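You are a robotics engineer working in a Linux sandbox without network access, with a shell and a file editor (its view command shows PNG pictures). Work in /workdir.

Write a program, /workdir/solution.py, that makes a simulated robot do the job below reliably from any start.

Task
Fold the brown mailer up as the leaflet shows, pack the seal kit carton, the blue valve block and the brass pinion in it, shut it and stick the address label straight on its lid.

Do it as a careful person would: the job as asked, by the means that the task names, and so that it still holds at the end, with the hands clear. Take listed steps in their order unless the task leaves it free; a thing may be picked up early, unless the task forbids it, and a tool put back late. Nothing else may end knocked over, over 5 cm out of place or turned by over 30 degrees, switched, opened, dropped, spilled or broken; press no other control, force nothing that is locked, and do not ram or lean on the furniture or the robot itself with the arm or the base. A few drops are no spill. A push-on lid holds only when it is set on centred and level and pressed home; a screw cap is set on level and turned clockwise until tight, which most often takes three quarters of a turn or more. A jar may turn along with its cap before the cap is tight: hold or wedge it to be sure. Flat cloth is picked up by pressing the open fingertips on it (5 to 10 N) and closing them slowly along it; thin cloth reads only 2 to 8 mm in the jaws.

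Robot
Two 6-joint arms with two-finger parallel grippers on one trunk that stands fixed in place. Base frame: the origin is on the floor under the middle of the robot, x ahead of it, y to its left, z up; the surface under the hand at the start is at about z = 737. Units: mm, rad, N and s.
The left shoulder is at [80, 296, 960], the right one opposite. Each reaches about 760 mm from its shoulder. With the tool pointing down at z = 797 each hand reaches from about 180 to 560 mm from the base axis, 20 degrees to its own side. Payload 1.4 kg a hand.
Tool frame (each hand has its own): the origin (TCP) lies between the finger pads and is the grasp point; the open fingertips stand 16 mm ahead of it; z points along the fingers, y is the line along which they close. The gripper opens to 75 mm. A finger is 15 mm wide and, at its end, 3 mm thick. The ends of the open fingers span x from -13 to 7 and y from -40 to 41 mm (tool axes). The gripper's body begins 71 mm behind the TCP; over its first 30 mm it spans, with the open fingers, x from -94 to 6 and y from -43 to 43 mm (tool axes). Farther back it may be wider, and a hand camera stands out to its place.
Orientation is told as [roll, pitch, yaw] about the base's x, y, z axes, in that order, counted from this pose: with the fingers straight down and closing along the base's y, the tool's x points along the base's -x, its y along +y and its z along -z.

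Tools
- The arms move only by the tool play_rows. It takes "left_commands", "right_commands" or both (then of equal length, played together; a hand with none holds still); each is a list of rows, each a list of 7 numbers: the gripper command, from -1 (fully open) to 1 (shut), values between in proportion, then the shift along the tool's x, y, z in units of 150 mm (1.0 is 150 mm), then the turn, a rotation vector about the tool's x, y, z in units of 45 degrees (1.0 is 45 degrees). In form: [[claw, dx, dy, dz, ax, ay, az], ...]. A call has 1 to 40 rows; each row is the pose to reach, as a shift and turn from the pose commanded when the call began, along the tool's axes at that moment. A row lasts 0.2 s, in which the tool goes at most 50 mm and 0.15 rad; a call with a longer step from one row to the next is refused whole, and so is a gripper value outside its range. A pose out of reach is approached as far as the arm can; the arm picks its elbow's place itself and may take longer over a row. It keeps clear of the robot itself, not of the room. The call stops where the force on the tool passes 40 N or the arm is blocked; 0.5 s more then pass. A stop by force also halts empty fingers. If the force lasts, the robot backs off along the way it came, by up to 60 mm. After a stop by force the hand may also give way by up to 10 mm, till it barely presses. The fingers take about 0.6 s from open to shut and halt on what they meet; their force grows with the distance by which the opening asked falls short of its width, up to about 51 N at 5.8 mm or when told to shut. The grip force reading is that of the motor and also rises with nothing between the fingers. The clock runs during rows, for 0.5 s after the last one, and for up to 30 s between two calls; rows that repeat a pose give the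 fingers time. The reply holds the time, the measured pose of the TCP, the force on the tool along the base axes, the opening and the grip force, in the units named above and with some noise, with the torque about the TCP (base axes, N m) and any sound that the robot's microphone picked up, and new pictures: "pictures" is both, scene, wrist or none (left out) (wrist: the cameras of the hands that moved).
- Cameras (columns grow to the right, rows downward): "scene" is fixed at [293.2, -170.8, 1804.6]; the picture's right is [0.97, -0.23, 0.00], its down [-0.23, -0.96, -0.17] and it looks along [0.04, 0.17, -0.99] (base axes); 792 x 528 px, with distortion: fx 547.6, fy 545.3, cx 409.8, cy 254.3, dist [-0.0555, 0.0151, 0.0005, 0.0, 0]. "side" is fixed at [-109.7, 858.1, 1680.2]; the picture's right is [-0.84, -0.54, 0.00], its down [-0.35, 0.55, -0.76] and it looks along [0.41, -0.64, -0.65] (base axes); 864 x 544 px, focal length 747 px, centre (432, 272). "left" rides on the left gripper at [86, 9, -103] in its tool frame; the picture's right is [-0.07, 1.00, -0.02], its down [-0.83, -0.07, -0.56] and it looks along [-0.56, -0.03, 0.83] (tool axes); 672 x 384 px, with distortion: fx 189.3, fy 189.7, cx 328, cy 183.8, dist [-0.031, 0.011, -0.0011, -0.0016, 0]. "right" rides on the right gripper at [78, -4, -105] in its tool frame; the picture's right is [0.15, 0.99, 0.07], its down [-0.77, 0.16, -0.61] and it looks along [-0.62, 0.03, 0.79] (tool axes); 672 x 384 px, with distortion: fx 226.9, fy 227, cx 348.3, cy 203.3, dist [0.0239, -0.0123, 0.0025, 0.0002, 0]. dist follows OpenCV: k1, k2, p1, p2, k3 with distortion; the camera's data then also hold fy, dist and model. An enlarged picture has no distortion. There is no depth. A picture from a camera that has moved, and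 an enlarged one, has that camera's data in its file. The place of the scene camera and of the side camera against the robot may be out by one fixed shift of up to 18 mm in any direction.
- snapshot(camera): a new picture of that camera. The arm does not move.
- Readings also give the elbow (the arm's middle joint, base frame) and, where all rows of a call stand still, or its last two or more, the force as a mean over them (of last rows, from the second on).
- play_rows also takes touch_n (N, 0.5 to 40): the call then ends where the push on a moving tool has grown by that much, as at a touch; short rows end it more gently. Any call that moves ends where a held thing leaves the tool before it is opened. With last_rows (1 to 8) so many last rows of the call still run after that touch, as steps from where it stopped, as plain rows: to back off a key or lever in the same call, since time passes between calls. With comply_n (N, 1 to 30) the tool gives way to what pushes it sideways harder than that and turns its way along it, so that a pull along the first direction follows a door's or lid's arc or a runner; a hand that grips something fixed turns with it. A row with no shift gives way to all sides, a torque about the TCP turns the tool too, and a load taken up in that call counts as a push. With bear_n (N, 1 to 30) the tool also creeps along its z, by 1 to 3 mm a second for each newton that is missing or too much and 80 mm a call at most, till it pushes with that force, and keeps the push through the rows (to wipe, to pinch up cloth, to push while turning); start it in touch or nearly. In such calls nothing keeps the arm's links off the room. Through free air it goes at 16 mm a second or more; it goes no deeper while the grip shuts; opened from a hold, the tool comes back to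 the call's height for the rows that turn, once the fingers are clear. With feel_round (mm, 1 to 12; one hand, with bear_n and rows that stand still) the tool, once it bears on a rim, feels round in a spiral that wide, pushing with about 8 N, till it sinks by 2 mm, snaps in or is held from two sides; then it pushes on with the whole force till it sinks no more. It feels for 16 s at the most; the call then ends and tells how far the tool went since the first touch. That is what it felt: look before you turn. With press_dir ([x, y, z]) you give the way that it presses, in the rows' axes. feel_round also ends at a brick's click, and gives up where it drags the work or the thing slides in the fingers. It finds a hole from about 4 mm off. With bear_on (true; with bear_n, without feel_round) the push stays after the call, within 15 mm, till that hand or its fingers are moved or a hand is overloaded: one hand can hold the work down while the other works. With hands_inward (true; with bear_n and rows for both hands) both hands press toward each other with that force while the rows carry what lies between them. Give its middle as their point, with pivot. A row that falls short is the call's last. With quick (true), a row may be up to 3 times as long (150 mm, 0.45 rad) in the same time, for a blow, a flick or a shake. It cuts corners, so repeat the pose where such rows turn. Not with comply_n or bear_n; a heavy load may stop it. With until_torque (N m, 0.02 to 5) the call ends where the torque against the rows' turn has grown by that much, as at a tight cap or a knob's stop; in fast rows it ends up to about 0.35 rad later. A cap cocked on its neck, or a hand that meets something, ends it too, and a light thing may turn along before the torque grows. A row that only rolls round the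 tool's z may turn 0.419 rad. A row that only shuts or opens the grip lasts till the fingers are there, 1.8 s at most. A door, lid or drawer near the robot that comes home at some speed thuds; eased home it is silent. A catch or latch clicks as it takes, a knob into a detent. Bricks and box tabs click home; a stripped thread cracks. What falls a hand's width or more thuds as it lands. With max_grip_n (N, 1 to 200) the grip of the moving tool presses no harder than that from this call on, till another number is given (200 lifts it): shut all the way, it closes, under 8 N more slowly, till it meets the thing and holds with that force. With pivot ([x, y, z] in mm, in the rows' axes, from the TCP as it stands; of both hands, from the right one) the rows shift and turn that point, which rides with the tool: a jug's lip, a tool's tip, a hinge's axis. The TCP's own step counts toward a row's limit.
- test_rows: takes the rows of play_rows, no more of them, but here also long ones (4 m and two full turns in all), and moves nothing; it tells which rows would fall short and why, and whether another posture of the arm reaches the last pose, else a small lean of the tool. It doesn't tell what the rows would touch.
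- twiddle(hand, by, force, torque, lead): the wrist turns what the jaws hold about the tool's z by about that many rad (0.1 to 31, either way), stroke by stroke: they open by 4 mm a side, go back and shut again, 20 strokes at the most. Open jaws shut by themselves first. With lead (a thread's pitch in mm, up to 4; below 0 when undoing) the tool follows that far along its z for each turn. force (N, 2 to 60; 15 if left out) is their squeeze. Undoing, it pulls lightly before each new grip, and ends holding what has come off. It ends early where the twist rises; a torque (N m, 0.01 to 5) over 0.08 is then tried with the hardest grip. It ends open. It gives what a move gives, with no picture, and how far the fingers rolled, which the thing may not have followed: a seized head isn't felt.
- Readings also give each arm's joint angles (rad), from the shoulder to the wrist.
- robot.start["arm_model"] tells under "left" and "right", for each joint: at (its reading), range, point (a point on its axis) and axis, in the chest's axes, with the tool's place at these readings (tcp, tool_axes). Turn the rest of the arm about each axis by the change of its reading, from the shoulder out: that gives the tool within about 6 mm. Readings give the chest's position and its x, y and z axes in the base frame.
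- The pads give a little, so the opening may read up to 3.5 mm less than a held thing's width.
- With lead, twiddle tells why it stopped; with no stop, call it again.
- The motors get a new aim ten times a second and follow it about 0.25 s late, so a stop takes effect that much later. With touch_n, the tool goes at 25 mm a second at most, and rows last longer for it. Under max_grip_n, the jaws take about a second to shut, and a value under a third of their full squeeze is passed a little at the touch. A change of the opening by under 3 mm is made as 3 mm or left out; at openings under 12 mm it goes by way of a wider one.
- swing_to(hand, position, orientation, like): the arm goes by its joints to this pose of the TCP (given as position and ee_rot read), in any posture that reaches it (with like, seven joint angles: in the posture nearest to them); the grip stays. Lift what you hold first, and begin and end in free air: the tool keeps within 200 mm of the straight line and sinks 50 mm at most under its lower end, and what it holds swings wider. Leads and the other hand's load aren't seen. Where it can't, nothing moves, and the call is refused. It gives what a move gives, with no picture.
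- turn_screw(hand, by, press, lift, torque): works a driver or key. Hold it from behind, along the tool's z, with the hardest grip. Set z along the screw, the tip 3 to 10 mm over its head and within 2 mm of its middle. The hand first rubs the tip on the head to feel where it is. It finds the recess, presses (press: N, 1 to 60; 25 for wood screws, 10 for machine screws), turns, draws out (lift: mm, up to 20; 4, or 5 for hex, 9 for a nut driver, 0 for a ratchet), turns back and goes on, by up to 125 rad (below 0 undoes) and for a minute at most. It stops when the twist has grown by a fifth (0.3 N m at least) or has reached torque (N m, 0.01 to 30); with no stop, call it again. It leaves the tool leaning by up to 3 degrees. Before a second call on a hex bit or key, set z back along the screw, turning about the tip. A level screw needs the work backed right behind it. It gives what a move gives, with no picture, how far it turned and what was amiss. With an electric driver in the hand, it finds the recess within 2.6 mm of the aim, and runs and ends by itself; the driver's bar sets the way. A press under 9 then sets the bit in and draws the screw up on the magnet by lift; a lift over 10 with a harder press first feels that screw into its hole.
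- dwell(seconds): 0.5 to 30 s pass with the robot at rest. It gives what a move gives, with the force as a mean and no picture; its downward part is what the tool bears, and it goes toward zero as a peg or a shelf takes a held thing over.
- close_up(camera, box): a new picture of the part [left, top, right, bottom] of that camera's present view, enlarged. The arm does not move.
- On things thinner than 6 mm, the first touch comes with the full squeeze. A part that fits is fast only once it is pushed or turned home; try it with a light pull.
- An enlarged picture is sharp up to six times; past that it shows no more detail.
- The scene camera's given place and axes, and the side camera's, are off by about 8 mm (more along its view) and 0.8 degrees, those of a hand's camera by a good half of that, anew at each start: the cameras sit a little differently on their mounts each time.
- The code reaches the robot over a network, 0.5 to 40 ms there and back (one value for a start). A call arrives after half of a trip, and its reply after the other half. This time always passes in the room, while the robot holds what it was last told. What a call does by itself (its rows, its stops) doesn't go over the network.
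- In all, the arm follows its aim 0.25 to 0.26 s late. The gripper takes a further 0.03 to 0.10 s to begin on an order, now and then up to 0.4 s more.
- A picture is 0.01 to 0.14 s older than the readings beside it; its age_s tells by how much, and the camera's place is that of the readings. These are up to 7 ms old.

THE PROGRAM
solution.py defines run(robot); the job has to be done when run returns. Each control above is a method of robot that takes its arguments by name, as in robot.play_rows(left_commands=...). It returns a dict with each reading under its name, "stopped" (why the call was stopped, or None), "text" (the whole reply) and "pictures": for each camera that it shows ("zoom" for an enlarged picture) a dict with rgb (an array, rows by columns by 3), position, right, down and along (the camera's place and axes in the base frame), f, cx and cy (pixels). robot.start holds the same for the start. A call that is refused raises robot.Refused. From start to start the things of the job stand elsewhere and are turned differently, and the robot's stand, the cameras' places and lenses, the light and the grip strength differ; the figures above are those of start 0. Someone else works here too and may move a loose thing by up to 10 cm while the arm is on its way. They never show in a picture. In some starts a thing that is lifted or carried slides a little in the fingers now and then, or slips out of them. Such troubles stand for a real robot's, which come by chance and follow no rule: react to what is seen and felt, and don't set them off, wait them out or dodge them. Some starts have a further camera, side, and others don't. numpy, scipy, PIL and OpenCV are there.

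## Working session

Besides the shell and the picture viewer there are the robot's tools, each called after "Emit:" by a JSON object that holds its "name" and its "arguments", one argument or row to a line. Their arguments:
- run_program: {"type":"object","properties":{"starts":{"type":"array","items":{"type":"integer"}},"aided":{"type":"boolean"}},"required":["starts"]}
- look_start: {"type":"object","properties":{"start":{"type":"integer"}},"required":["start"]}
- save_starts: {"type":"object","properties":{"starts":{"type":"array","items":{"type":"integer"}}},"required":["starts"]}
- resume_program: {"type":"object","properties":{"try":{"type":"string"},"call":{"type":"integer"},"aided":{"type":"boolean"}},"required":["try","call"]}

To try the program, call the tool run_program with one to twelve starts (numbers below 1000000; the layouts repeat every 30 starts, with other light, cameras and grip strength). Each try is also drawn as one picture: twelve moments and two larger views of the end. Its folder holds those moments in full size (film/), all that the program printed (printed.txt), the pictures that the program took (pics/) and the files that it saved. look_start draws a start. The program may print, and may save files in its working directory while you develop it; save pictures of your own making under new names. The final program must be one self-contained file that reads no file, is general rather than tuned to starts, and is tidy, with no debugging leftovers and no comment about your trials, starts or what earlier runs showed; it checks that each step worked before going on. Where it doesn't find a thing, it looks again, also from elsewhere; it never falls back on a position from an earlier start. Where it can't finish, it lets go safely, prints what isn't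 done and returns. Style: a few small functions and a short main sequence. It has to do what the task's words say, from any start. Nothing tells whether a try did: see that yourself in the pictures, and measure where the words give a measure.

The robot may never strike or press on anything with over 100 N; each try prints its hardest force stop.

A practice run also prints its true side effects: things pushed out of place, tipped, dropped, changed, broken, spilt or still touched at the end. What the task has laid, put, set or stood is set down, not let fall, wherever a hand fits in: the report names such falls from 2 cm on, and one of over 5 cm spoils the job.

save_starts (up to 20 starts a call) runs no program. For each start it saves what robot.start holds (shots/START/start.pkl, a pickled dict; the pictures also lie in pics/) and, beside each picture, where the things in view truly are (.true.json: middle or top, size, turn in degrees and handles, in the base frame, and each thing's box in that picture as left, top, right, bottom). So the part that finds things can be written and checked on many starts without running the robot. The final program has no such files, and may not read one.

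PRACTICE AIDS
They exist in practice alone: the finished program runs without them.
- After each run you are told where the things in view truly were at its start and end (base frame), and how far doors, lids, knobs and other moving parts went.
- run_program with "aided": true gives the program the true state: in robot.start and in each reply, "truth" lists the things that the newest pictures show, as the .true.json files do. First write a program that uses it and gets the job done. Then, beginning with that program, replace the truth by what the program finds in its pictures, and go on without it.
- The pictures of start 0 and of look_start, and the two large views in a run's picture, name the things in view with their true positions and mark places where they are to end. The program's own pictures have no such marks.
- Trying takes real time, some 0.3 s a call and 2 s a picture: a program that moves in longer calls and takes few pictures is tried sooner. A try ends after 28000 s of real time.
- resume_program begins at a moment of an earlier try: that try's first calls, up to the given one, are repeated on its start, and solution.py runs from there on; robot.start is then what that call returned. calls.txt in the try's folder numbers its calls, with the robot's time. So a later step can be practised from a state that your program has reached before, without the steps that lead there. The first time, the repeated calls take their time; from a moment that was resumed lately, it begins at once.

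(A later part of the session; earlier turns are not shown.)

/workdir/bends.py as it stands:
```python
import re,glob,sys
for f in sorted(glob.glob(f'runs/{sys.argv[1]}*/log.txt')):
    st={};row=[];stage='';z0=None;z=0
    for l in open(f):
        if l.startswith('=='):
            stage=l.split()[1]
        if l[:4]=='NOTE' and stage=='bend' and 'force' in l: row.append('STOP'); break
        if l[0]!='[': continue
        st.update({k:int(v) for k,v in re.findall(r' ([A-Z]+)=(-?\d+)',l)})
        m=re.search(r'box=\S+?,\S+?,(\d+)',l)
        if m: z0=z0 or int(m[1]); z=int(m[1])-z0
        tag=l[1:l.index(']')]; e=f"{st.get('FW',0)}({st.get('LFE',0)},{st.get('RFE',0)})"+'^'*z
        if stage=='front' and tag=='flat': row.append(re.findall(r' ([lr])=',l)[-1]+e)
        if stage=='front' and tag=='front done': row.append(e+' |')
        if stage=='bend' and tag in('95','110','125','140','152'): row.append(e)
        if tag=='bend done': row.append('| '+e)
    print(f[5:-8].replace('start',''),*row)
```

Emit:
{"name": "run_program", "arguments": {
  "starts": [249,242,229,218,226,252,253,254,255,257,258,260],
  "aided": true
}}

```text
start 249: the program ran to its end; ended at 1005 s after 611 calls; force stops 0; side effects: none; picture: runs/107_start249/film.png
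truly, at the start (base frame, mm): brown mailer middle [391.0, 168.0, 736.0], turned -84.0 degrees; seal kit carton middle [582.0, 532.0, 742.0], turned 62.0 degrees; brown mailer inside top [395.0, 168.0, 737.0], turned -84.0 degrees; blue valve block middle [465.0, 682.0, 742.0], turned -157.0 degrees; brass pinion middle [289.0, 579.0, 742.0], turned 176.0 degrees; address label middle [687.0, -192.0, 809.0], turned -45.0 degrees; brown mailer right front ear middle [304.0, 23.0, 736.0], turned to -0.0 degrees (shut 90.0, open 0.0); brown mailer right outer wall middle [406.0, 24.0, 736.0], turned to -0.0 degrees (shut 90.0, open 0.0); brown mailer front wall middle [289.0, 157.0, 736.0], turned to 0.0 degrees (shut 90.0, open 0.0); brown mailer right wall top middle [410.0, -16.0, 736.0], turned to 0.0 degrees (shut 90.0, open 0.0); brown mailer right inner wall middle [414.0, -55.0, 736.0], turned to 0.0 degrees (shut 90.0, open 0.0); brown mailer left inner wall middle [368.0, 391.0, 736.0], turned to 0.0 degrees (shut 90.0, open 0.0); brown mailer left wall top middle [372.0, 352.0, 736.0], turned to 0.0 degrees (shut 90.0, open 0.0); brown mailer left front ear middle [276.0, 292.0, 736.0], turned to -0.0 degrees (shut 90.0, open 0.0); brown mailer left outer wall middle [376.0, 312.0, 736.0], turned to 0.0 degrees (shut 90.0, open 0.0); brown mailer right back ear middle [506.0, 44.0, 736.0], turned to 0.0 degrees (shut 90.0, open 0.0)
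truly, at the end (base frame, mm): brown mailer middle [463.0, -20.0, 736.0], turned -82.0 degrees; seal kit carton middle [464.0, -65.0, 745.0], turned 7.0 degrees; brown mailer inside top [467.0, -20.0, 737.0], turned -82.0 degrees; blue valve block middle [457.0, 28.0, 745.0], turned -172.0 degrees; brass pinion middle [448.0, -7.0, 745.0], turned 119.0 degrees; address label middle [464.0, -40.0, 808.0], turned -82.0 degrees
truly, parts that move: brown mailer right front ear turns from 90 (shut) to 0 (open) degrees: -0 at the start, -23.9 to 157.9 on the way, 89.6 at the end; brown mailer right outer wall turns from 90 (shut) to 0 (open) degrees: -0 at the start, -5.3 to 90.3 on the way, 89.7 at the end; brown mailer front wall turns from 90 (shut) to 0 (open) degrees: 0 at the start, 0 to 145.3 on the way, 89.4 at the end; brown mailer right wall top turns from 90 (shut) to 0 (open) degrees: 0 at the start, -1 to 99.8 on the way, 80.9 at the end; brown mailer right inner wall turns from 90 (shut) to 0 (open) degrees: 0 at the start, -0.6 to 105.1 on the way, 98.5 at the end; brown mailer left inner wall turns from 90 (shut) to 0 (open) degrees: 0 at the start, -1.1 to 106.4 on the way, 97.5 at the end; brown mailer left wall top turns from 90 (shut) to 0 (open) degrees: 0 at the start, -1.6 to 99.2 on the way, 81.9 at the end; brown mailer left front ear turns from 90 (shut) to 0 (open) degrees: -0 at the start, -24.9 to 158.3 on the way, 89.6 at the end

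start 242: the program ran to its end; ended at 940 s after 573 calls; force stops 0; side effects: none; picture: runs/107_start242/film.png
truly, at the start (base frame, mm): brown mailer middle [339.0, 9.0, 745.0], turned -102.0 degrees; seal kit carton middle [327.0, 343.0, 751.0], turned 134.0 degrees; brown mailer inside top [343.0, 8.0, 746.0], turned -102.0 degrees; blue valve block middle [507.0, 270.0, 752.0], turned -164.0 degrees; brass pinion middle [207.0, 251.0, 752.0], turned 103.0 degrees; address label middle [368.0, -452.0, 818.0], turned -61.0 degrees; brown mailer front wall middle [238.0, 30.0, 745.0], turned to 0.0 degrees (shut 90.0, open 0.0); brown mailer left inner wall middle [384.0, 229.0, 745.0], turned to 0.0 degrees (shut 90.0, open 0.0); brown mailer left wall top middle [376.0, 190.0, 745.0], turned to 0.0 degrees (shut 90.0, open 0.0); brown mailer left outer wall middle [368.0, 151.0, 745.0], turned to 0.0 degrees (shut 90.0, open 0.0); brown mailer right front ear middle [212.0, -103.0, 745.0], turned to -0.0 degrees (shut 90.0, open 0.0); brown mailer left front ear middle [266.0, 162.0, 745.0], turned to -0.0 degrees (shut 90.0, open 0.0); brown mailer right outer wall middle [310.0, -133.0, 745.0], turned to -0.0 degrees (shut 90.0, open 0.0); brown mailer right wall top middle [302.0, -172.0, 745.0], turned to 0.0 degrees (shut 90.0, open 0.0); brown mailer left back ear middle [465.0, 121.0, 745.0], turned to 0.0 degrees (shut 90.0, open 0.0); brown mailer back wall middle [440.0, -11.0, 745.0], turned to -0.0 degrees (shut 90.0, open 0.0)
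truly, at the end (base frame, mm): brown mailer middle [444.0, -4.0, 745.0], turned -80.0 degrees; seal kit carton middle [455.0, -47.0, 754.0], turned -171.0 degrees; brown mailer inside top [448.0, -3.0, 746.0], turned -80.0 degrees; blue valve block middle [436.0, 49.0, 755.0], turned -170.0 degrees; brass pinion middle [433.0, 12.0, 755.0], turned 102.0 degrees; address label middle [447.0, -25.0, 818.0], turned -80.0 degrees
truly, parts that move: brown mailer front wall turns from 90 (shut) to 0 (open) degrees: 0 at the start, 0 to 149.8 on the way, 89.3 at the end; brown mailer left inner wall turns from 90 (shut) to 0 (open) degrees: 0 at the start, -1 to 108.2 on the way, 98.9 at the end; brown mailer left wall top turns from 90 (shut) to 0 (open) degrees: 0 at the start, -1.3 to 89.4 on the way, 80.5 at the end; brown mailer left outer wall turns from 90 (shut) to 0 (open) degrees: 0 at the start, -6 to 90.1 on the way, 89.7 at the end; brown mailer right front ear turns from 90 (shut) to 0 (open) degrees: -0 at the start, -39.6 to 160.2 on the way, 89.6 at the end; brown mailer left front ear turns from 90 (shut) to 0 (open) degrees: -0 at the start, -39.7 to 158.8 on the way, 89.6 at the end; brown mailer right outer wall turns from 90 (shut) to 0 (open) degrees: -0 at the start, -6.2 to 90.3 on the way, 89.6 at the end; brown mailer right wall top turns from 90 (shut) to 0 (open) degrees: 0 at the start, -1.3 to 99.9 on the way, 87 at the end

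start 229: the program ran to its end; ended at 881 s after 541 calls; force stops 0; side effects: none; picture: runs/107_start229/film.png
truly, at the start (base frame, mm): brown mailer middle [264.0, -83.0, 737.0], turned -96.0 degrees; seal kit carton middle [299.0, 236.0, 743.0], turned 71.0 degrees; brown mailer inside top [267.0, -83.0, 738.0], turned -96.0 degrees; blue valve block middle [414.0, 262.0, 743.0], turned 177.0 degrees; brass pinion middle [572.0, 254.0, 743.0], turned 87.0 degrees; address label middle [385.0, -507.0, 810.0], turned -71.0 degrees; brown mailer right outer wall middle [247.0, -227.0, 737.0], turned to -0.0 degrees (shut 90.0, open 0.0); brown mailer right back ear middle [349.0, -228.0, 737.0], turned to 0.0 degrees (shut 90.0, open 0.0); brown mailer back wall middle [366.0, -94.0, 737.0], turned to -0.0 degrees (shut 90.0, open 0.0); brown mailer right wall top middle [243.0, -266.0, 737.0], turned to 0.0 degrees (shut 90.0, open 0.0); brown mailer right front ear middle [147.0, -206.0, 737.0], turned to -0.0 degrees (shut 90.0, open 0.0); brown mailer right inner wall middle [238.0, -306.0, 737.0], turned to 0.0 degrees (shut 90.0, open 0.0); brown mailer front wall middle [161.0, -71.0, 737.0], turned to 0.0 degrees (shut 90.0, open 0.0); brown mailer right lid wing middle [453.0, -230.0, 737.0], turned to 0.0 degrees (shut 90.0, open 0.0); brown mailer lid middle [467.0, -106.0, 737.0], turned to -0.0 degrees (shut 90.0, open 0.0); brown mailer left back ear middle [380.0, 40.0, 737.0], turned to 0.0 degrees (shut 90.0, open 0.0)
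truly, at the end (base frame, mm): brown mailer middle [438.0, 11.0, 737.0], turned -77.0 degrees; seal kit carton middle [447.0, -30.0, 746.0], turned 14.0 degrees; brown mailer inside top [442.0, 12.0, 738.0], turned -77.0 degrees; blue valve block middle [428.0, 60.0, 746.0], turned -168.0 degrees; brass pinion middle [425.0, 20.0, 746.0], turned 55.0 degrees; address label middle [442.0, -9.0, 809.0], turned -76.0 degrees
truly, parts that move: brown mailer right outer wall turns from 90 (shut) to 0 (open) degrees: -0 at the start, -6.4 to 90.3 on the way, 89.7 at the end; brown mailer right back ear turns from 90 (shut) to 0 (open) degrees: 0 at the start, 0 to 156.9 on the way, 89.6 at the end; brown mailer back wall turns from 90 (shut) to 0 (open) degrees: -0 at the start, -0 to 91.1 on the way, 90.9 at the end; brown mailer right wall top turns from 90 (shut) to 0 (open) degrees: 0 at the start, -1.4 to 99.8 on the way, 83.7 at the end; brown mailer right front ear turns from 90 (shut) to 0 (open) degrees: -0 at the start, -28 to 158.1 on the way, 89.6 at the end; brown mailer right inner wall turns from 90 (shut) to 0 (open) degrees: 0 at the start, -0.9 to 106.3 on the way, 95.7 at the end; brown mailer front wall turns from 90 (shut) to 0 (open) degrees: 0 at the start, 0 to 147.2 on the way, 89.3 at the end; brown mailer right lid wing turns from 90 (shut) to 0 (open) degrees: 0 at the start, 0 to 172 on the way, 103.1 at the end

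start 218: the program ran to its end; ended at 838 s after 521 calls; force stops 0; side effects: none; picture: runs/107_start218/film.png
truly, at the start (base frame, mm): brown mailer middle [347.0, 216.0, 741.0], turned -86.0 degrees; seal kit carton middle [601.0, 447.0, 747.0], turned 86.0 degrees; brown mailer inside top [351.0, 216.0, 742.0], turned -86.0 degrees; blue valve block middle [457.0, 568.0, 747.0], turned -110.0 degrees; brass pinion middle [258.0, 573.0, 747.0], turned 55.0 degrees; address label middle [633.0, -50.0, 814.0], turned -107.0 degrees; brown mailer right front ear middle [255.0, 73.0, 741.0], turned to -0.0 degrees (shut 90.0, open 0.0); brown mailer left outer wall middle [336.0, 360.0, 741.0], turned to 0.0 degrees (shut 90.0, open 0.0); brown mailer left front ear middle [235.0, 343.0, 741.0], turned to -0.0 degrees (shut 90.0, open 0.0); brown mailer left wall top middle [333.0, 400.0, 741.0], turned to 0.0 degrees (shut 90.0, open 0.0); brown mailer right outer wall middle [357.0, 71.0, 741.0], turned to -0.0 degrees (shut 90.0, open 0.0); brown mailer right wall top middle [360.0, 31.0, 741.0], turned to 0.0 degrees (shut 90.0, open 0.0); brown mailer left inner wall middle [330.0, 439.0, 741.0], turned to 0.0 degrees (shut 90.0, open 0.0); brown mailer right inner wall middle [363.0, -8.0, 741.0], turned to 0.0 degrees (shut 90.0, open 0.0); brown mailer front wall middle [244.0, 208.0, 741.0], turned to 0.0 degrees (shut 90.0, open 0.0); brown mailer left back ear middle [438.0, 358.0, 741.0], turned to 0.0 degrees (shut 90.0, open 0.0)
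truly, at the end (base frame, mm): brown mailer middle [411.0, 4.0, 741.0], turned -88.0 degrees; seal kit carton middle [414.0, -39.0, 750.0], turned 3.0 degrees; brown mailer inside top [415.0, 4.0, 742.0], turned -88.0 degrees; blue valve block middle [413.0, 58.0, 750.0], turned -177.0 degrees; brass pinion middle [403.0, 15.0, 750.0], turned -10.0 degrees; address label middle [404.0, -1.0, 813.0], turned -86.0 degrees
truly, parts that move: brown mailer right front ear turns from 90 (shut) to 0 (open) degrees: -0 at the start, -26.7 to 158.6 on the way, 89.6 at the end; brown mailer left outer wall turns from 90 (shut) to 0 (open) degrees: 0 at the start, -5.7 to 90.3 on the way, 89.7 at the end; brown mailer left front ear turns from 90 (shut) to 0 (open) degrees: -0 at the start, -26.3 to 161 on the way, 89.6 at the end; brown mailer left wall top turns from 90 (shut) to 0 (open) degrees: 0 at the start, -1.2 to 98.9 on the way, 82.4 at the end; brown mailer right outer wall turns from 90 (shut) to 0 (open) degrees: -0 at the start, -7.6 to 90.3 on the way, 89.6 at the end; brown mailer right wall top turns from 90 (shut) to 0 (open) degrees: 0 at the start, -1.7 to 99.7 on the way, 89.6 at the end; brown mailer left inner wall turns from 90 (shut) to 0 (open) degrees: 0 at the start, -0.6 to 103 on the way, 97 at the end; brown mailer right inner wall turns from 90 (shut) to 0 (open) degrees: 0 at the start, -1.1 to 108.3 on the way, 89.9 at the end

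start 226: the program ran to its end; ended at 1022 s after 614 calls; force stops 0; side effects: none; picture: runs/107_start226/film.png
truly, at the start (base frame, mm): brown mailer middle [252.0, 132.0, 749.0], turned -73.0 degrees; seal kit carton middle [213.0, 532.0, 755.0], turned -9.0 degrees; brown mailer inside top [256.0, 133.0, 750.0], turned -73.0 degrees; blue valve block middle [458.0, 412.0, 756.0], turned 28.0 degrees; brass pinion middle [454.0, 484.0, 756.0], turned 26.0 degrees; address label middle [348.0, -360.0, 822.0], turned -63.0 degrees; brown mailer right outer wall middle [294.0, -7.0, 749.0], turned to -0.0 degrees (shut 90.0, open 0.0); brown mailer right wall top middle [305.0, -45.0, 749.0], turned to 0.0 degrees (shut 90.0, open 0.0); brown mailer right front ear middle [193.0, -27.0, 749.0], turned to -0.0 degrees (shut 90.0, open 0.0); brown mailer right inner wall middle [316.0, -83.0, 749.0], turned to 0.0 degrees (shut 90.0, open 0.0); brown mailer right back ear middle [388.0, 32.0, 749.0], turned to 0.0 degrees (shut 90.0, open 0.0); brown mailer front wall middle [153.0, 102.0, 749.0], turned to 0.0 degrees (shut 90.0, open 0.0); brown mailer back wall middle [351.0, 162.0, 749.0], turned to -0.0 degrees (shut 90.0, open 0.0); brown mailer left wall top middle [198.0, 309.0, 749.0], turned to 0.0 degrees (shut 90.0, open 0.0); brown mailer left inner wall middle [187.0, 347.0, 749.0], turned to 0.0 degrees (shut 90.0, open 0.0); brown mailer left outer wall middle [210.0, 271.0, 749.0], turned to 0.0 degrees (shut 90.0, open 0.0)
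truly, at the end (base frame, mm): brown mailer middle [455.0, 14.0, 749.0], turned -75.0 degrees; seal kit carton middle [466.0, -30.0, 758.0], turned 15.0 degrees; brown mailer inside top [458.0, 15.0, 750.0], turned -75.0 degrees; blue valve block middle [442.0, 58.0, 759.0], turned 15.0 degrees; brass pinion middle [448.0, 20.0, 759.0], turned 18.0 degrees; address label middle [459.0, -6.0, 821.0], turned -75.0 degrees
truly, parts that move: brown mailer right outer wall turns from 90 (shut) to 0 (open) degrees: -0 at the start, -5.2 to 90.3 on the way, 89.6 at the end; brown mailer right wall top turns from 90 (shut) to 0 (open) degrees: 0 at the start, -0.8 to 99.8 on the way, 86.7 at the end; brown mailer right front ear turns from 90 (shut) to 0 (open) degrees: -0 at the start, -27.6 to 157.6 on the way, 89.6 at the end; brown mailer right inner wall turns from 90 (shut) to 0 (open) degrees: 0 at the start, -0.4 to 108.3 on the way, 92.7 at the end; brown mailer right back ear turns from 90 (shut) to 0 (open) degrees: 0 at the start, 0 to 158.3 on the way, 89.6 at the end; brown mailer front wall turns from 90 (shut) to 0 (open) degrees: 0 at the start, 0 to 146.7 on the way, 89.4 at the end; brown mailer back wall turns from 90 (shut) to 0 (open) degrees: -0 at the start, -0 to 91.1 on the way, 90.9 at the end; brown mailer left wall top turns from 90 (shut) to 0 (open) degrees: 0 at the start, -1.2 to 98.6 on the way, 85.2 at the end

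start 252: the program ran to its end; ended at 734 s after 459 calls; force stops 0; side effects: none; picture: runs/107_start252/film.png
truly, at the start (base frame, mm): brown mailer middle [384.0, 35.0, 740.0], turned -104.0 degrees; seal kit carton middle [296.0, 448.0, 747.0], turned 64.0 degrees; brown mailer inside top [388.0, 34.0, 742.0], turned -104.0 degrees; blue valve block middle [552.0, 380.0, 747.0], turned -43.0 degrees; brass pinion middle [458.0, 562.0, 747.0], turned -136.0 degrees; address label middle [471.0, -331.0, 814.0], turned -85.0 degrees; label feeder middle [506.0, -328.0, 776.0], turned -85.0 degrees; brown mailer right inner wall middle [331.0, -183.0, 740.0], turned to 0.0 degrees (shut 90.0, open 0.0); brown mailer right wall top middle [340.0, -144.0, 740.0], turned to 0.0 degrees (shut 90.0, open 0.0); brown mailer right outer wall middle [350.0, -106.0, 740.0], turned to -0.0 degrees (shut 90.0, open 0.0); brown mailer right back ear middle [451.0, -120.0, 740.0], turned to 0.0 degrees (shut 90.0, open 0.0); brown mailer right front ear middle [253.0, -72.0, 740.0], turned to -0.0 degrees (shut 90.0, open 0.0); brown mailer right lid wing middle [554.0, -135.0, 740.0], turned to 0.0 degrees (shut 90.0, open 0.0)
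truly, at the end (base frame, mm): brown mailer middle [428.0, -20.0, 740.0], turned -91.0 degrees; seal kit carton middle [429.0, -65.0, 750.0], turned 0.0 degrees; brown mailer inside top [432.0, -20.0, 742.0], turned -91.0 degrees; blue valve block middle [428.0, 28.0, 750.0], turned -2.0 degrees; brass pinion middle [419.0, -6.0, 750.0], turned 170.0 degrees; address label middle [428.0, -40.0, 813.0], turned -91.0 degrees
truly, parts that move: brown mailer right inner wall turns from 90 (shut) to 0 (open) degrees: 0 at the start, -1 to 107.1 on the way, 98.9 at the end; brown mailer right wall top turns from 90 (shut) to 0 (open) degrees: 0 at the start, -1.5 to 99.8 on the way, 80.5 at the end; brown mailer right outer wall turns from 90 (shut) to 0 (open) degrees: -0 at the start, -6.9 to 90.3 on the way, 89.7 at the end; brown mailer right back ear turns from 90 (shut) to 0 (open) degrees: 0 at the start, 0 to 156 on the way, 89.6 at the end; brown mailer right front ear turns from 90 (shut) to 0 (open) degrees: -0 at the start, -41.3 to 158.1 on the way, 89.6 at the end; brown mailer right lid wing turns from 90 (shut) to 0 (open) degrees: 0 at the start, 0 to 172 on the way, 103.1 at the end; brown mailer left outer wall turns from 90 (shut) to 0 (open) degrees: 0 at the start, -4.5 to 90.2 on the way, 89.7 at the end; brown mailer left wall top turns from 90 (shut) to 0 (open) degrees: 0 at the start, -0.8 to 90 on the way, 81.6 at the end

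start 253: the program ran to its end; ended at 765 s after 478 calls; force stops 0; side effects: none; picture: runs/107_start253/film.png
truly, at the start (base frame, mm): brown mailer middle [393.0, 132.0, 734.0], turned -92.0 degrees; seal kit carton middle [435.0, 606.0, 741.0], turned 18.0 degrees; brown mailer inside top [397.0, 132.0, 736.0], turned -92.0 degrees; blue valve block middle [522.0, 374.0, 740.0], turned -59.0 degrees; brass pinion middle [489.0, 482.0, 741.0], turned 99.0 degrees; address label middle [695.0, -192.0, 808.0], turned -50.0 degrees; brown mailer right front ear middle [287.0, 0.0, 734.0], turned to -0.0 degrees (shut 90.0, open 0.0); brown mailer front wall middle [290.0, 135.0, 734.0], turned to 0.0 degrees (shut 90.0, open 0.0); brown mailer right outer wall middle [389.0, -13.0, 734.0], turned to -0.0 degrees (shut 90.0, open 0.0); brown mailer left front ear middle [296.0, 270.0, 734.0], turned to -0.0 degrees (shut 90.0, open 0.0); brown mailer right wall top middle [388.0, -53.0, 734.0], turned to 0.0 degrees (shut 90.0, open 0.0); brown mailer right inner wall middle [386.0, -92.0, 734.0], turned to 0.0 degrees (shut 90.0, open 0.0); brown mailer left wall top middle [399.0, 317.0, 734.0], turned to 0.0 degrees (shut 90.0, open 0.0); brown mailer left outer wall middle [398.0, 277.0, 734.0], turned to 0.0 degrees (shut 90.0, open 0.0); brown mailer left inner wall middle [400.0, 356.0, 734.0], turned to 0.0 degrees (shut 90.0, open 0.0); brown mailer right back ear middle [491.0, -6.0, 734.0], turned to 0.0 degrees (shut 90.0, open 0.0)
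truly, at the end (base frame, mm): brown mailer middle [414.0, 21.0, 734.0], turned -73.0 degrees; seal kit carton middle [419.0, -21.0, 744.0], turned 17.0 degrees; brown mailer inside top [417.0, 23.0, 736.0], turned -73.0 degrees; blue valve block middle [395.0, 68.0, 743.0], turned 16.0 degrees; brass pinion middle [398.0, 33.0, 744.0], turned 62.0 degrees; address label middle [418.0, 0.0, 807.0], turned -73.0 degrees
truly, parts that move: brown mailer right front ear turns from 90 (shut) to 0 (open) degrees: -0 at the start, -38.3 to 158.6 on the way, 89.6 at the end; brown mailer front wall turns from 90 (shut) to 0 (open) degrees: 0 at the start, 0 to 149.5 on the way, 89.3 at the end; brown mailer right outer wall turns from 90 (shut) to 0 (open) degrees: -0 at the start, -6.8 to 90.3 on the way, 89.7 at the end; brown mailer left front ear turns from 90 (shut) to 0 (open) degrees: -0 at the start, -38.5 to 157 on the way, 89.6 at the end; brown mailer right wall top turns from 90 (shut) to 0 (open) degrees: 0 at the start, -1.5 to 99.8 on the way, 83.2 at the end; brown mailer right inner wall turns from 90 (shut) to 0 (open) degrees: 0 at the start, -0.9 to 109 on the way, 96.2 at the end; brown mailer left wall top turns from 90 (shut) to 0 (open) degrees: 0 at the start, -1.1 to 99.6 on the way, 82.6 at the end; brown mailer left outer wall turns from 90 (shut) to 0 (open) degrees: 0 at the start, -5.5 to 90.3 on the way, 89.7 at the end

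start 254: the program ran to its end; ended at 817 s after 514 calls; force stops 0; side effects: none; picture: runs/107_start254/film.png
truly, at the start (base frame, mm): brown mailer middle [363.0, 14.0, 742.0], turned -71.0 degrees; seal kit carton middle [321.0, 329.0, 749.0], turned -116.0 degrees; brown mailer inside top [367.0, 15.0, 744.0], turned -71.0 degrees; blue valve block middle [248.0, 364.0, 749.0], turned -90.0 degrees; brass pinion middle [452.0, 252.0, 749.0], turned -105.0 degrees; address label middle [494.0, -359.0, 816.0], turned -52.0 degrees; brown mailer left wall top middle [304.0, 189.0, 742.0], turned to 0.0 degrees (shut 90.0, open 0.0); brown mailer left inner wall middle [291.0, 226.0, 742.0], turned to 0.0 degrees (shut 90.0, open 0.0); brown mailer left outer wall middle [317.0, 151.0, 742.0], turned to 0.0 degrees (shut 90.0, open 0.0); brown mailer left back ear middle [416.0, 174.0, 742.0], turned to 0.0 degrees (shut 90.0, open 0.0); brown mailer front wall middle [266.0, -19.0, 742.0], turned to 0.0 degrees (shut 90.0, open 0.0); brown mailer left front ear middle [224.0, 109.0, 742.0], turned to -0.0 degrees (shut 90.0, open 0.0); brown mailer right front ear middle [310.0, -147.0, 742.0], turned to -0.0 degrees (shut 90.0, open 0.0); brown mailer left lid wing middle [518.0, 198.0, 742.0], turned to 0.0 degrees (shut 90.0, open 0.0); brown mailer back wall middle [461.0, 47.0, 742.0], turned to -0.0 degrees (shut 90.0, open 0.0); brown mailer right outer wall middle [410.0, -124.0, 742.0], turned to -0.0 degrees (shut 90.0, open 0.0)
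truly, at the end (base frame, mm): brown mailer middle [449.0, -14.0, 742.0], turned -80.0 degrees; seal kit carton middle [454.0, -58.0, 752.0], turned -171.0 degrees; blue valve block middle [439.0, 34.0, 752.0], turned -170.0 degrees; brass pinion middle [436.0, -3.0, 752.0], turned -118.0 degrees; address label middle [451.0, -33.0, 815.0], turned -80.0 degrees
truly, parts that move: brown mailer left wall top turns from 90 (shut) to 0 (open) degrees: 0 at the start, -1.1 to 94.7 on the way, 80.4 at the end; brown mailer left inner wall turns from 90 (shut) to 0 (open) degrees: 0 at the start, -0.7 to 106.7 on the way, 99 at the end; brown mailer left outer wall turns from 90 (shut) to 0 (open) degrees: 0 at the start, -5.7 to 90.3 on the way, 89.7 at the end; brown mailer left back ear turns from 90 (shut) to 0 (open) degrees: 0 at the start, 0 to 156.7 on the way, 89.6 at the end; brown mailer front wall turns from 90 (shut) to 0 (open) degrees: 0 at the start, 0 to 151 on the way, 89.4 at the end; brown mailer left front ear turns from 90 (shut) to 0 (open) degrees: -0 at the start, -43.9 to 156.8 on the way, 89.6 at the end; brown mailer right front ear turns from 90 (shut) to 0 (open) degrees: -0 at the start, -43.9 to 159.1 on the way, 89.6 at the end; brown mailer left lid wing turns from 90 (shut) to 0 (open) degrees: 0 at the start, -1.1 to 172 on the way, 103.1 at the end

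start 255: the program ran to its end; ended at 816 s after 510 calls; force stops 1, the hardest at 40 N; side effects: none; picture: runs/107_start255/film.png
truly, at the start (base frame, mm): brown mailer middle [370.0, 93.0, 742.0], turned -89.0 degrees; seal kit carton middle [642.0, 348.0, 748.0], turned 19.0 degrees; brown mailer inside top [374.0, 93.0, 743.0], turned -89.0 degrees; blue valve block middle [472.0, 306.0, 749.0], turned 133.0 degrees; brass pinion middle [410.0, 445.0, 748.0], turned -44.0 degrees; address label middle [349.0, -419.0, 815.0], turned -71.0 degrees; brown mailer right front ear middle [272.0, -45.0, 742.0], turned to -0.0 degrees (shut 90.0, open 0.0); brown mailer left inner wall middle [364.0, 317.0, 742.0], turned to 0.0 degrees (shut 90.0, open 0.0); brown mailer left wall top middle [365.0, 277.0, 742.0], turned to 0.0 degrees (shut 90.0, open 0.0); brown mailer left front ear middle [265.0, 225.0, 742.0], turned to -0.0 degrees (shut 90.0, open 0.0); brown mailer right outer wall middle [374.0, -52.0, 742.0], turned to -0.0 degrees (shut 90.0, open 0.0); brown mailer left outer wall middle [366.0, 238.0, 742.0], turned to 0.0 degrees (shut 90.0, open 0.0); brown mailer right wall top middle [375.0, -92.0, 742.0], turned to 0.0 degrees (shut 90.0, open 0.0); brown mailer front wall middle [267.0, 90.0, 742.0], turned to 0.0 degrees (shut 90.0, open 0.0); brown mailer right inner wall middle [376.0, -131.0, 742.0], turned to 0.0 degrees (shut 90.0, open 0.0); brown mailer left back ear middle [468.0, 230.0, 742.0], turned to 0.0 degrees (shut 90.0, open 0.0)
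truly, at the end (base frame, mm): brown mailer middle [421.0, 22.0, 742.0], turned -72.0 degrees; seal kit carton middle [436.0, -18.0, 751.0], turned 19.0 degrees; blue valve block middle [409.0, 71.0, 752.0], turned -162.0 degrees; brass pinion middle [408.0, 29.0, 751.0], turned -51.0 degrees; address label middle [427.0, 4.0, 814.0], turned -71.0 degrees; label feeder middle [382.0, -408.0, 778.0], turned -71.0 degrees
truly, parts that move: brown mailer right front ear turns from 90 (shut) to 0 (open) degrees: -0 at the start, -43.3 to 158.9 on the way, 89.6 at the end; brown mailer left inner wall turns from 90 (shut) to 0 (open) degrees: 0 at the start, -0.9 to 106.1 on the way, 96 at the end; brown mailer left wall top turns from 90 (shut) to 0 (open) degrees: 0 at the start, -1.2 to 99.1 on the way, 83.4 at the end; brown mailer left front ear turns from 90 (shut) to 0 (open) degrees: -0 at the start, -43.3 to 158.8 on the way, 89.6 at the end; brown mailer right outer wall turns from 90 (shut) to 0 (open) degrees: -0 at the start, -7.2 to 90.3 on the way, 89.7 at the end; brown mailer left outer wall turns from 90 (shut) to 0 (open) degrees: 0 at the start, -5.7 to 90.3 on the way, 89.7 at the end; brown mailer right wall top turns from 90 (shut) to 0 (open) degrees: 0 at the start, -1.5 to 99.9 on the way, 83 at the end; brown mailer front wall turns from 90 (shut) to 0 (open) degrees: 0 at the start, 0 to 150.9 on the way, 89.3 at the end

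start 257: the program ran to its end; ended at 825 s after 507 calls; force stops 0; side effects: none; picture: runs/107_start257/film.png
truly, at the start (base frame, mm): brown mailer middle [334.0, -25.0, 746.0], turned -76.0 degrees; seal kit carton middle [594.0, 393.0, 753.0], turned -43.0 degrees; brown mailer inside top [338.0, -24.0, 747.0], turned -76.0 degrees; blue valve block middle [390.0, 244.0, 752.0], turned -166.0 degrees; brass pinion middle [470.0, 312.0, 752.0], turned 55.0 degrees; address label middle [443.0, -427.0, 819.0], turned -101.0 degrees; brown mailer front wall middle [235.0, -50.0, 746.0], turned to 0.0 degrees (shut 90.0, open 0.0); brown mailer right front ear middle [269.0, -181.0, 746.0], turned to -0.0 degrees (shut 90.0, open 0.0); brown mailer left front ear middle [202.0, 81.0, 746.0], turned to -0.0 degrees (shut 90.0, open 0.0); brown mailer right outer wall middle [370.0, -166.0, 746.0], turned to -0.0 degrees (shut 90.0, open 0.0); brown mailer left outer wall middle [299.0, 116.0, 746.0], turned to 0.0 degrees (shut 90.0, open 0.0); brown mailer back wall middle [434.0, 0.0, 746.0], turned to -0.0 degrees (shut 90.0, open 0.0); brown mailer right wall top middle [380.0, -204.0, 746.0], turned to 0.0 degrees (shut 90.0, open 0.0); brown mailer left wall top middle [289.0, 154.0, 746.0], turned to 0.0 degrees (shut 90.0, open 0.0); brown mailer right back ear middle [466.0, -131.0, 746.0], turned to 0.0 degrees (shut 90.0, open 0.0); brown mailer left back ear middle [400.0, 131.0, 746.0], turned to 0.0 degrees (shut 90.0, open 0.0)
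truly, at the end (base frame, mm): brown mailer middle [427.0, -3.0, 746.0], turned -87.0 degrees; seal kit carton middle [427.0, -47.0, 756.0], turned 4.0 degrees; brown mailer inside top [431.0, -3.0, 747.0], turned -87.0 degrees; blue valve block middle [426.0, 46.0, 755.0], turned -178.0 degrees; brass pinion middle [416.0, 10.0, 755.0], turned -1.0 degrees; address label middle [430.0, -22.0, 819.0], turned -86.0 degrees
truly, parts that move: brown mailer front wall turns from 90 (shut) to 0 (open) degrees: 0 at the start, 0 to 149.6 on the way, 89.3 at the end; brown mailer right front ear turns from 90 (shut) to 0 (open) degrees: -0 at the start, -39.1 to 160.5 on the way, 89.6 at the end; brown mailer left front ear turns from 90 (shut) to 0 (open) degrees: -0 at the start, -39.2 to 161.4 on the way, 89.6 at the end; brown mailer right outer wall turns from 90 (shut) to 0 (open) degrees: -0 at the start, -7.5 to 90.3 on the way, 89.7 at the end; brown mailer left outer wall turns from 90 (shut) to 0 (open) degrees: 0 at the start, -5.4 to 90.3 on the way, 89.7 at the end; brown mailer back wall turns from 90 (shut) to 0 (open) degrees: -0 at the start, -0 to 91.1 on the way, 91 at the end; brown mailer right wall top turns from 90 (shut) to 0 (open) degrees: 0 at the start, -1.7 to 99.7 on the way, 83.1 at the end; brown mailer left wall top turns from 90 (shut) to 0 (open) degrees: 0 at the start, -1.6 to 97.8 on the way, 81 at the end

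start 258: the program ran to its end; ended at 850 s after 531 calls; force stops 0; side effects: none; picture: runs/107_start258/film.png
truly, at the start (base frame, mm): brown mailer middle [471.0, -160.0, 739.0], turned -14.0 degrees; seal kit carton middle [484.0, 259.0, 746.0], turned 49.0 degrees; brown mailer inside top [472.0, -156.0, 741.0], turned -14.0 degrees; blue valve block middle [345.0, 196.0, 746.0], turned -17.0 degrees; brass pinion middle [588.0, 262.0, 746.0], turned -21.0 degrees; address label middle [443.0, -501.0, 813.0], turned -132.0 degrees; brown mailer left front ear middle [316.0, -226.0, 739.0], turned to -0.0 degrees (shut 90.0, open 0.0); brown mailer left outer wall middle [331.0, -125.0, 739.0], turned to -0.0 degrees (shut 90.0, open 0.0); brown mailer left wall top middle [292.0, -116.0, 739.0], turned to 0.0 degrees (shut 90.0, open 0.0); brown mailer front wall middle [447.0, -259.0, 739.0], turned to 0.0 degrees (shut 90.0, open 0.0); brown mailer left inner wall middle [254.0, -106.0, 739.0], turned to 0.0 degrees (shut 90.0, open 0.0); brown mailer left back ear middle [364.0, -29.0, 739.0], turned to 0.0 degrees (shut 90.0, open 0.0); brown mailer left lid wing middle [399.0, 69.0, 739.0], turned to 0.0 degrees (shut 90.0, open 0.0); brown mailer back wall middle [496.0, -59.0, 739.0], turned to -0.0 degrees (shut 90.0, open 0.0); brown mailer right front ear middle [579.0, -290.0, 739.0], turned to -0.0 degrees (shut 90.0, open 0.0); brown mailer right outer wall middle [612.0, -194.0, 739.0], turned to 0.0 degrees (shut 90.0, open 0.0)
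truly, at the end (base frame, mm): brown mailer middle [403.0, -6.0, 739.0], turned -89.0 degrees; seal kit carton middle [403.0, -49.0, 749.0], turned 2.0 degrees; brown mailer inside top [407.0, -6.0, 741.0], turned -89.0 degrees; blue valve block middle [404.0, 43.0, 749.0], turned 1.0 degrees; brass pinion middle [393.0, 2.0, 749.0], turned -108.0 degrees; address label middle [405.0, -28.0, 812.0], turned -89.0 degrees
truly, parts that move: brown mailer left front ear turns from 90 (shut) to 0 (open) degrees: -0 at the start, -42.5 to 157.4 on the way, 89.6 at the end; brown mailer left outer wall turns from 90 (shut) to 0 (open) degrees: -0 at the start, -5.8 to 90.3 on the way, 89.7 at the end; brown mailer left wall top turns from 90 (shut) to 0 (open) degrees: 0 at the start, -1.3 to 98.5 on the way, 83.6 at the end; brown mailer front wall turns from 90 (shut) to 0 (open) degrees: 0 at the start, 0 to 150.5 on the way, 89.3 at the end; brown mailer left inner wall turns from 90 (shut) to 0 (open) degrees: 0 at the start, -0.9 to 106.4 on the way, 95.8 at the end; brown mailer left back ear turns from 90 (shut) to 0 (open) degrees: 0 at the start, 0 to 157 on the way, 89.6 at the end; brown mailer left lid wing turns from 90 (shut) to 0 (open) degrees: 0 at the start, 0 to 172 on the way, 103.2 at the end; brown mailer back wall turns from 90 (shut) to 0 (open) degrees: -0 at the start, -0 to 91.1 on the way, 91 at the end

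start 260: the program ran to its end; ended at 829 s after 522 calls; force stops 0; side effects: none; picture: runs/107_start260/film.png
truly, at the start (base frame, mm): brown mailer middle [414.0, -131.0, 738.0], turned -103.0 degrees; seal kit carton middle [449.0, 311.0, 745.0], turned 6.0 degrees; brown mailer inside top [418.0, -132.0, 740.0], turned -103.0 degrees; blue valve block middle [613.0, 108.0, 745.0], turned 14.0 degrees; brass pinion middle [464.0, 188.0, 745.0], turned -50.0 degrees; address label middle [426.0, -537.0, 812.0], turned -88.0 degrees; brown mailer front wall middle [314.0, -108.0, 738.0], turned to 0.0 degrees (shut 90.0, open 0.0); brown mailer right front ear middle [286.0, -240.0, 738.0], turned to -0.0 degrees (shut 90.0, open 0.0); brown mailer right outer wall middle [383.0, -272.0, 738.0], turned to -0.0 degrees (shut 90.0, open 0.0); brown mailer right wall top middle [374.0, -311.0, 738.0], turned to 0.0 degrees (shut 90.0, open 0.0); brown mailer back wall middle [515.0, -153.0, 738.0], turned to -0.0 degrees (shut 90.0, open 0.0); brown mailer right back ear middle [484.0, -285.0, 738.0], turned to 0.0 degrees (shut 90.0, open 0.0); brown mailer right inner wall middle [365.0, -350.0, 738.0], turned to 0.0 degrees (shut 90.0, open 0.0); brown mailer left front ear middle [345.0, 23.0, 738.0], turned to -0.0 degrees (shut 90.0, open 0.0); brown mailer left outer wall middle [446.0, 11.0, 738.0], turned to 0.0 degrees (shut 90.0, open 0.0); brown mailer left back ear middle [543.0, -21.0, 738.0], turned to 0.0 degrees (shut 90.0, open 0.0)
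truly, at the end (base frame, mm): brown mailer middle [424.0, 3.0, 738.0], turned -74.0 degrees; seal kit carton middle [438.0, -40.0, 748.0], turned 16.0 degrees; brown mailer inside top [427.0, 4.0, 740.0], turned -74.0 degrees; blue valve block middle [416.0, 49.0, 748.0], turned 15.0 degrees; brass pinion middle [414.0, 16.0, 748.0], turned -57.0 degrees; address label middle [429.0, -19.0, 811.0], turned -74.0 degrees
truly, parts that move: brown mailer front wall turns from 90 (shut) to 0 (open) degrees: 0 at the start, 0 to 149.9 on the way, 89.3 at the end; brown mailer right front ear turns from 90 (shut) to 0 (open) degrees: -0 at the start, -39.6 to 157.7 on the way, 89.6 at the end; brown mailer right outer wall turns from 90 (shut) to 0 (open) degrees: -0 at the start, -8.4 to 90.3 on the way, 89.7 at the end; brown mailer right wall top turns from 90 (shut) to 0 (open) degrees: 0 at the start, -2.1 to 99.8 on the way, 80.2 at the end; brown mailer back wall turns from 90 (shut) to 0 (open) degrees: -0 at the start, -0.1 to 91.1 on the way, 91 at the end; brown mailer right back ear turns from 90 (shut) to 0 (open) degrees: 0 at the start, 0 to 155.9 on the way, 89.6 at the end; brown mailer right inner wall turns from 90 (shut) to 0 (open) degrees: 0 at the start, -1.4 to 105 on the way, 99.2 at the end; brown mailer left front ear turns from 90 (shut) to 0 (open) degrees: -0 at the start, -39.5 to 158.4 on the way, 89.6 at the end
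```

```bash
cd /workdir; ./sm 107 220 | grep -v 'left the tool'; python3 bends.py 107
```

```text
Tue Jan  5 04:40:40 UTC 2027
# runs/107_start218: == end call 516, drags 2, lifts 8, presses 2
VERDICT label [-7.2 -4.8 73.5] 2.0 2 lid [ 0. 0. 72.5] LIW=97 LLW=103 LWT=82 RLW=103
EXC Failed('the label is askew or out of place') check_label:1652
# runs/107_start226: == end call 609, drags 7, lifts 10, presses 2
NOTE 9 9 left hand : row 9 (row 9: joint 6 at its end (1 is at the shoulder); short by 11.0 mm and 0.0 rad)
RETRY Failed('a flap has not stayed folded') carry_out:1691 check_folds:655
VERDICT label [ -1.3 -20.4 73.5] 0.0 2 lid [ 0. 0. 72.5] LIW=94 LLW=103 LWT=85 RLW=103 RWT=87
# runs/107_start229: == end call 536, drags 3, lifts 6, presses 2
VERDICT label [ -0.6 -20.4 73.5] 1.0 2 lid [ 0. 0. 71.5] LIW=98 LLW=103 LWT=81 RIW=96 RLW=103 RWT=84
# runs/107_start242: == end call 568, drags 5, lifts 6, presses 2
VERDICT label [ -0.7 -21.2 74.5] 0.0 2 lid [ 1. -0.2 72.5] LIW=99 LLW=103 LWT=80 RLW=103
# runs/107_start249: == end call 606, drags 3, lifts 6, presses 2
VERDICT label [ -1.8 -19.9 73.5] 0.0 2 lid [ 0. 0. 71.5] LIW=98 LLW=103 LWT=82 RIW=98 RLW=103 RWT=81
# runs/107_start252: == end call 454, drags 1, lifts 6, presses 2
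VERDICT label [ 0.3 -20. 74.5] 0.0 2 lid [ 1. 0. 72.5] LIW=98 LLW=103 LWT=82 RIW=99 RLW=103 RWT=80
# runs/107_start253: == end call 473, drags 2, lifts 6, presses 2
VERDICT label [ -2.3 -21.3 74.5] 0.0 2 lid [ 0. 0. 72.5] LIW=97 LLW=103 LWT=83 RIW=96 RLW=103 RWT=83
# runs/107_start254: == end call 509, drags 2, lifts 6, presses 2
VERDICT label [ -1.3 -19.1 74.5] 0.0 2 lid [ 0. 0. 72.5] LIW=99 LLW=103 LWT=80 RIW=94 RLW=103 RWT=86
# runs/107_start255: == end call 505, drags 2, lifts 6, presses 2
NOTE 8 8 stopped in row 8 (left hand): the force on the tool passed its limit at 40 N (the readings are from after the stop); the commanded pose is now the mea
RETRY Failed('stopped in row 8 (left hand): the force on the tool passed its limit at 40 N (the readings are from after the stop); the c carry_out:1690 bend_front:1122 bend_over:1100 lift_edge:1054
VERDICT label [ 0.1 -19. 73.5] 1.0 2 lid [ 0. 0. 71.5] LIW=96 LLW=103 LWT=83 RIW=96 RLW=103 RWT=83
# runs/107_start257: == end call 502, drags 2, lifts 6, presses 2
VERDICT label [ 2. -19.1 74.5] 1.0 2 lid [ 0. 0. 72.5] LIW=98 LLW=103 LWT=81 RIW=96 RLW=103 RWT=83
# runs/107_start258: == end call 526, drags 4, lifts 6, presses 2
NOTE 1 9 left hand : row 1 (row 1: the arm can't take that pose from this posture; short by 0.0 mm and 0.052 rad)
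VERDICT label [ 1.6 -22. 74.5] 0.0 2 lid [ 0. 0. 72.5] LIW=96 LLW=103 LWT=84 RIW=98 RLW=103 RWT=81
# runs/107_start260: == end call 517, drags 3, lifts 6, presses 2
VERDICT label [ -1.3 -22.5 74.5] 0.0 2 lid [ 0. 0. 72.5] LIW=97 LLW=103 LWT=82 RIW=99 RLW=103 RWT=80
107_218 r3(0,0) 8(0,8) | 101(0,8) 111(0,8) 128(0,1) 135(0,1) 138(-5,-5) | 84(-11,-5)
107_226 r1(0,0) 7(0,8) | 44(0,8) 44(0,8) 39(0,8) 32(0,8) 18(0,8) 92(0,8) 107(0,8) 125(0,1) 135(0,-1) 138(-7,-7) | 84(-12,-6)
107_229 r1(0,0) 7(0,8) | 102(0,8) 110(0,8) 126(0,1) 135(0,-1) 138(-7,-7) | 85(-12,-6)
107_242 l0(0,0) 6(8,0) | 102(8,0) 112(8,0) 130(0,0) 137(-3,-3) 142(-14,-13) | 87(-17,-19)
107_249 l0(0,0) 6(8,0) | 97(8,0) 106(8,0) 123(1,0) 134(1,0) 136(-2,-3) | 84(-3,-10)
107_252 l0(0,0) 6(8,0) | 103(8,0) 115(8,0) 130(0,0) 137(-3,-4) 143(-17,-16) | 87(-18,-20)
107_253 l0(0,0) 6(8,0) | 100(8,0) 112(8,0) 128(1,0) 136(-1,-2) 140(-11,-10) | 87(-16,-18)
107_254 l0(0,0)^ 6(8,0)^ | 103(8,0)^ 115(8,0)^ 130(0,0)^ 137(-4,-4)^ 143(-17,-16)^ | 87(-21,-21)^
107_255 l0(0,0) 6(8,0) | STOP
107_257 l0(0,0) 6(8,0) | 104(8,0) 117(8,0) 131(0,0) 137(-3,-4) 142(-16,-15) | 87(-17,-18)
107_258 l0(0,0) 6(8,0) | 102(8,0) 115(8,0) 129(0,0) 136(-2,-3) 142(-14,-13) | 87(-20,-20)
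107_260 r0(0,0) 6(0,8) | 102(0,8) 114(0,8) 131(0,0) 136(-2,-2) 142(-13,-14) | 87(-18,-17)
```

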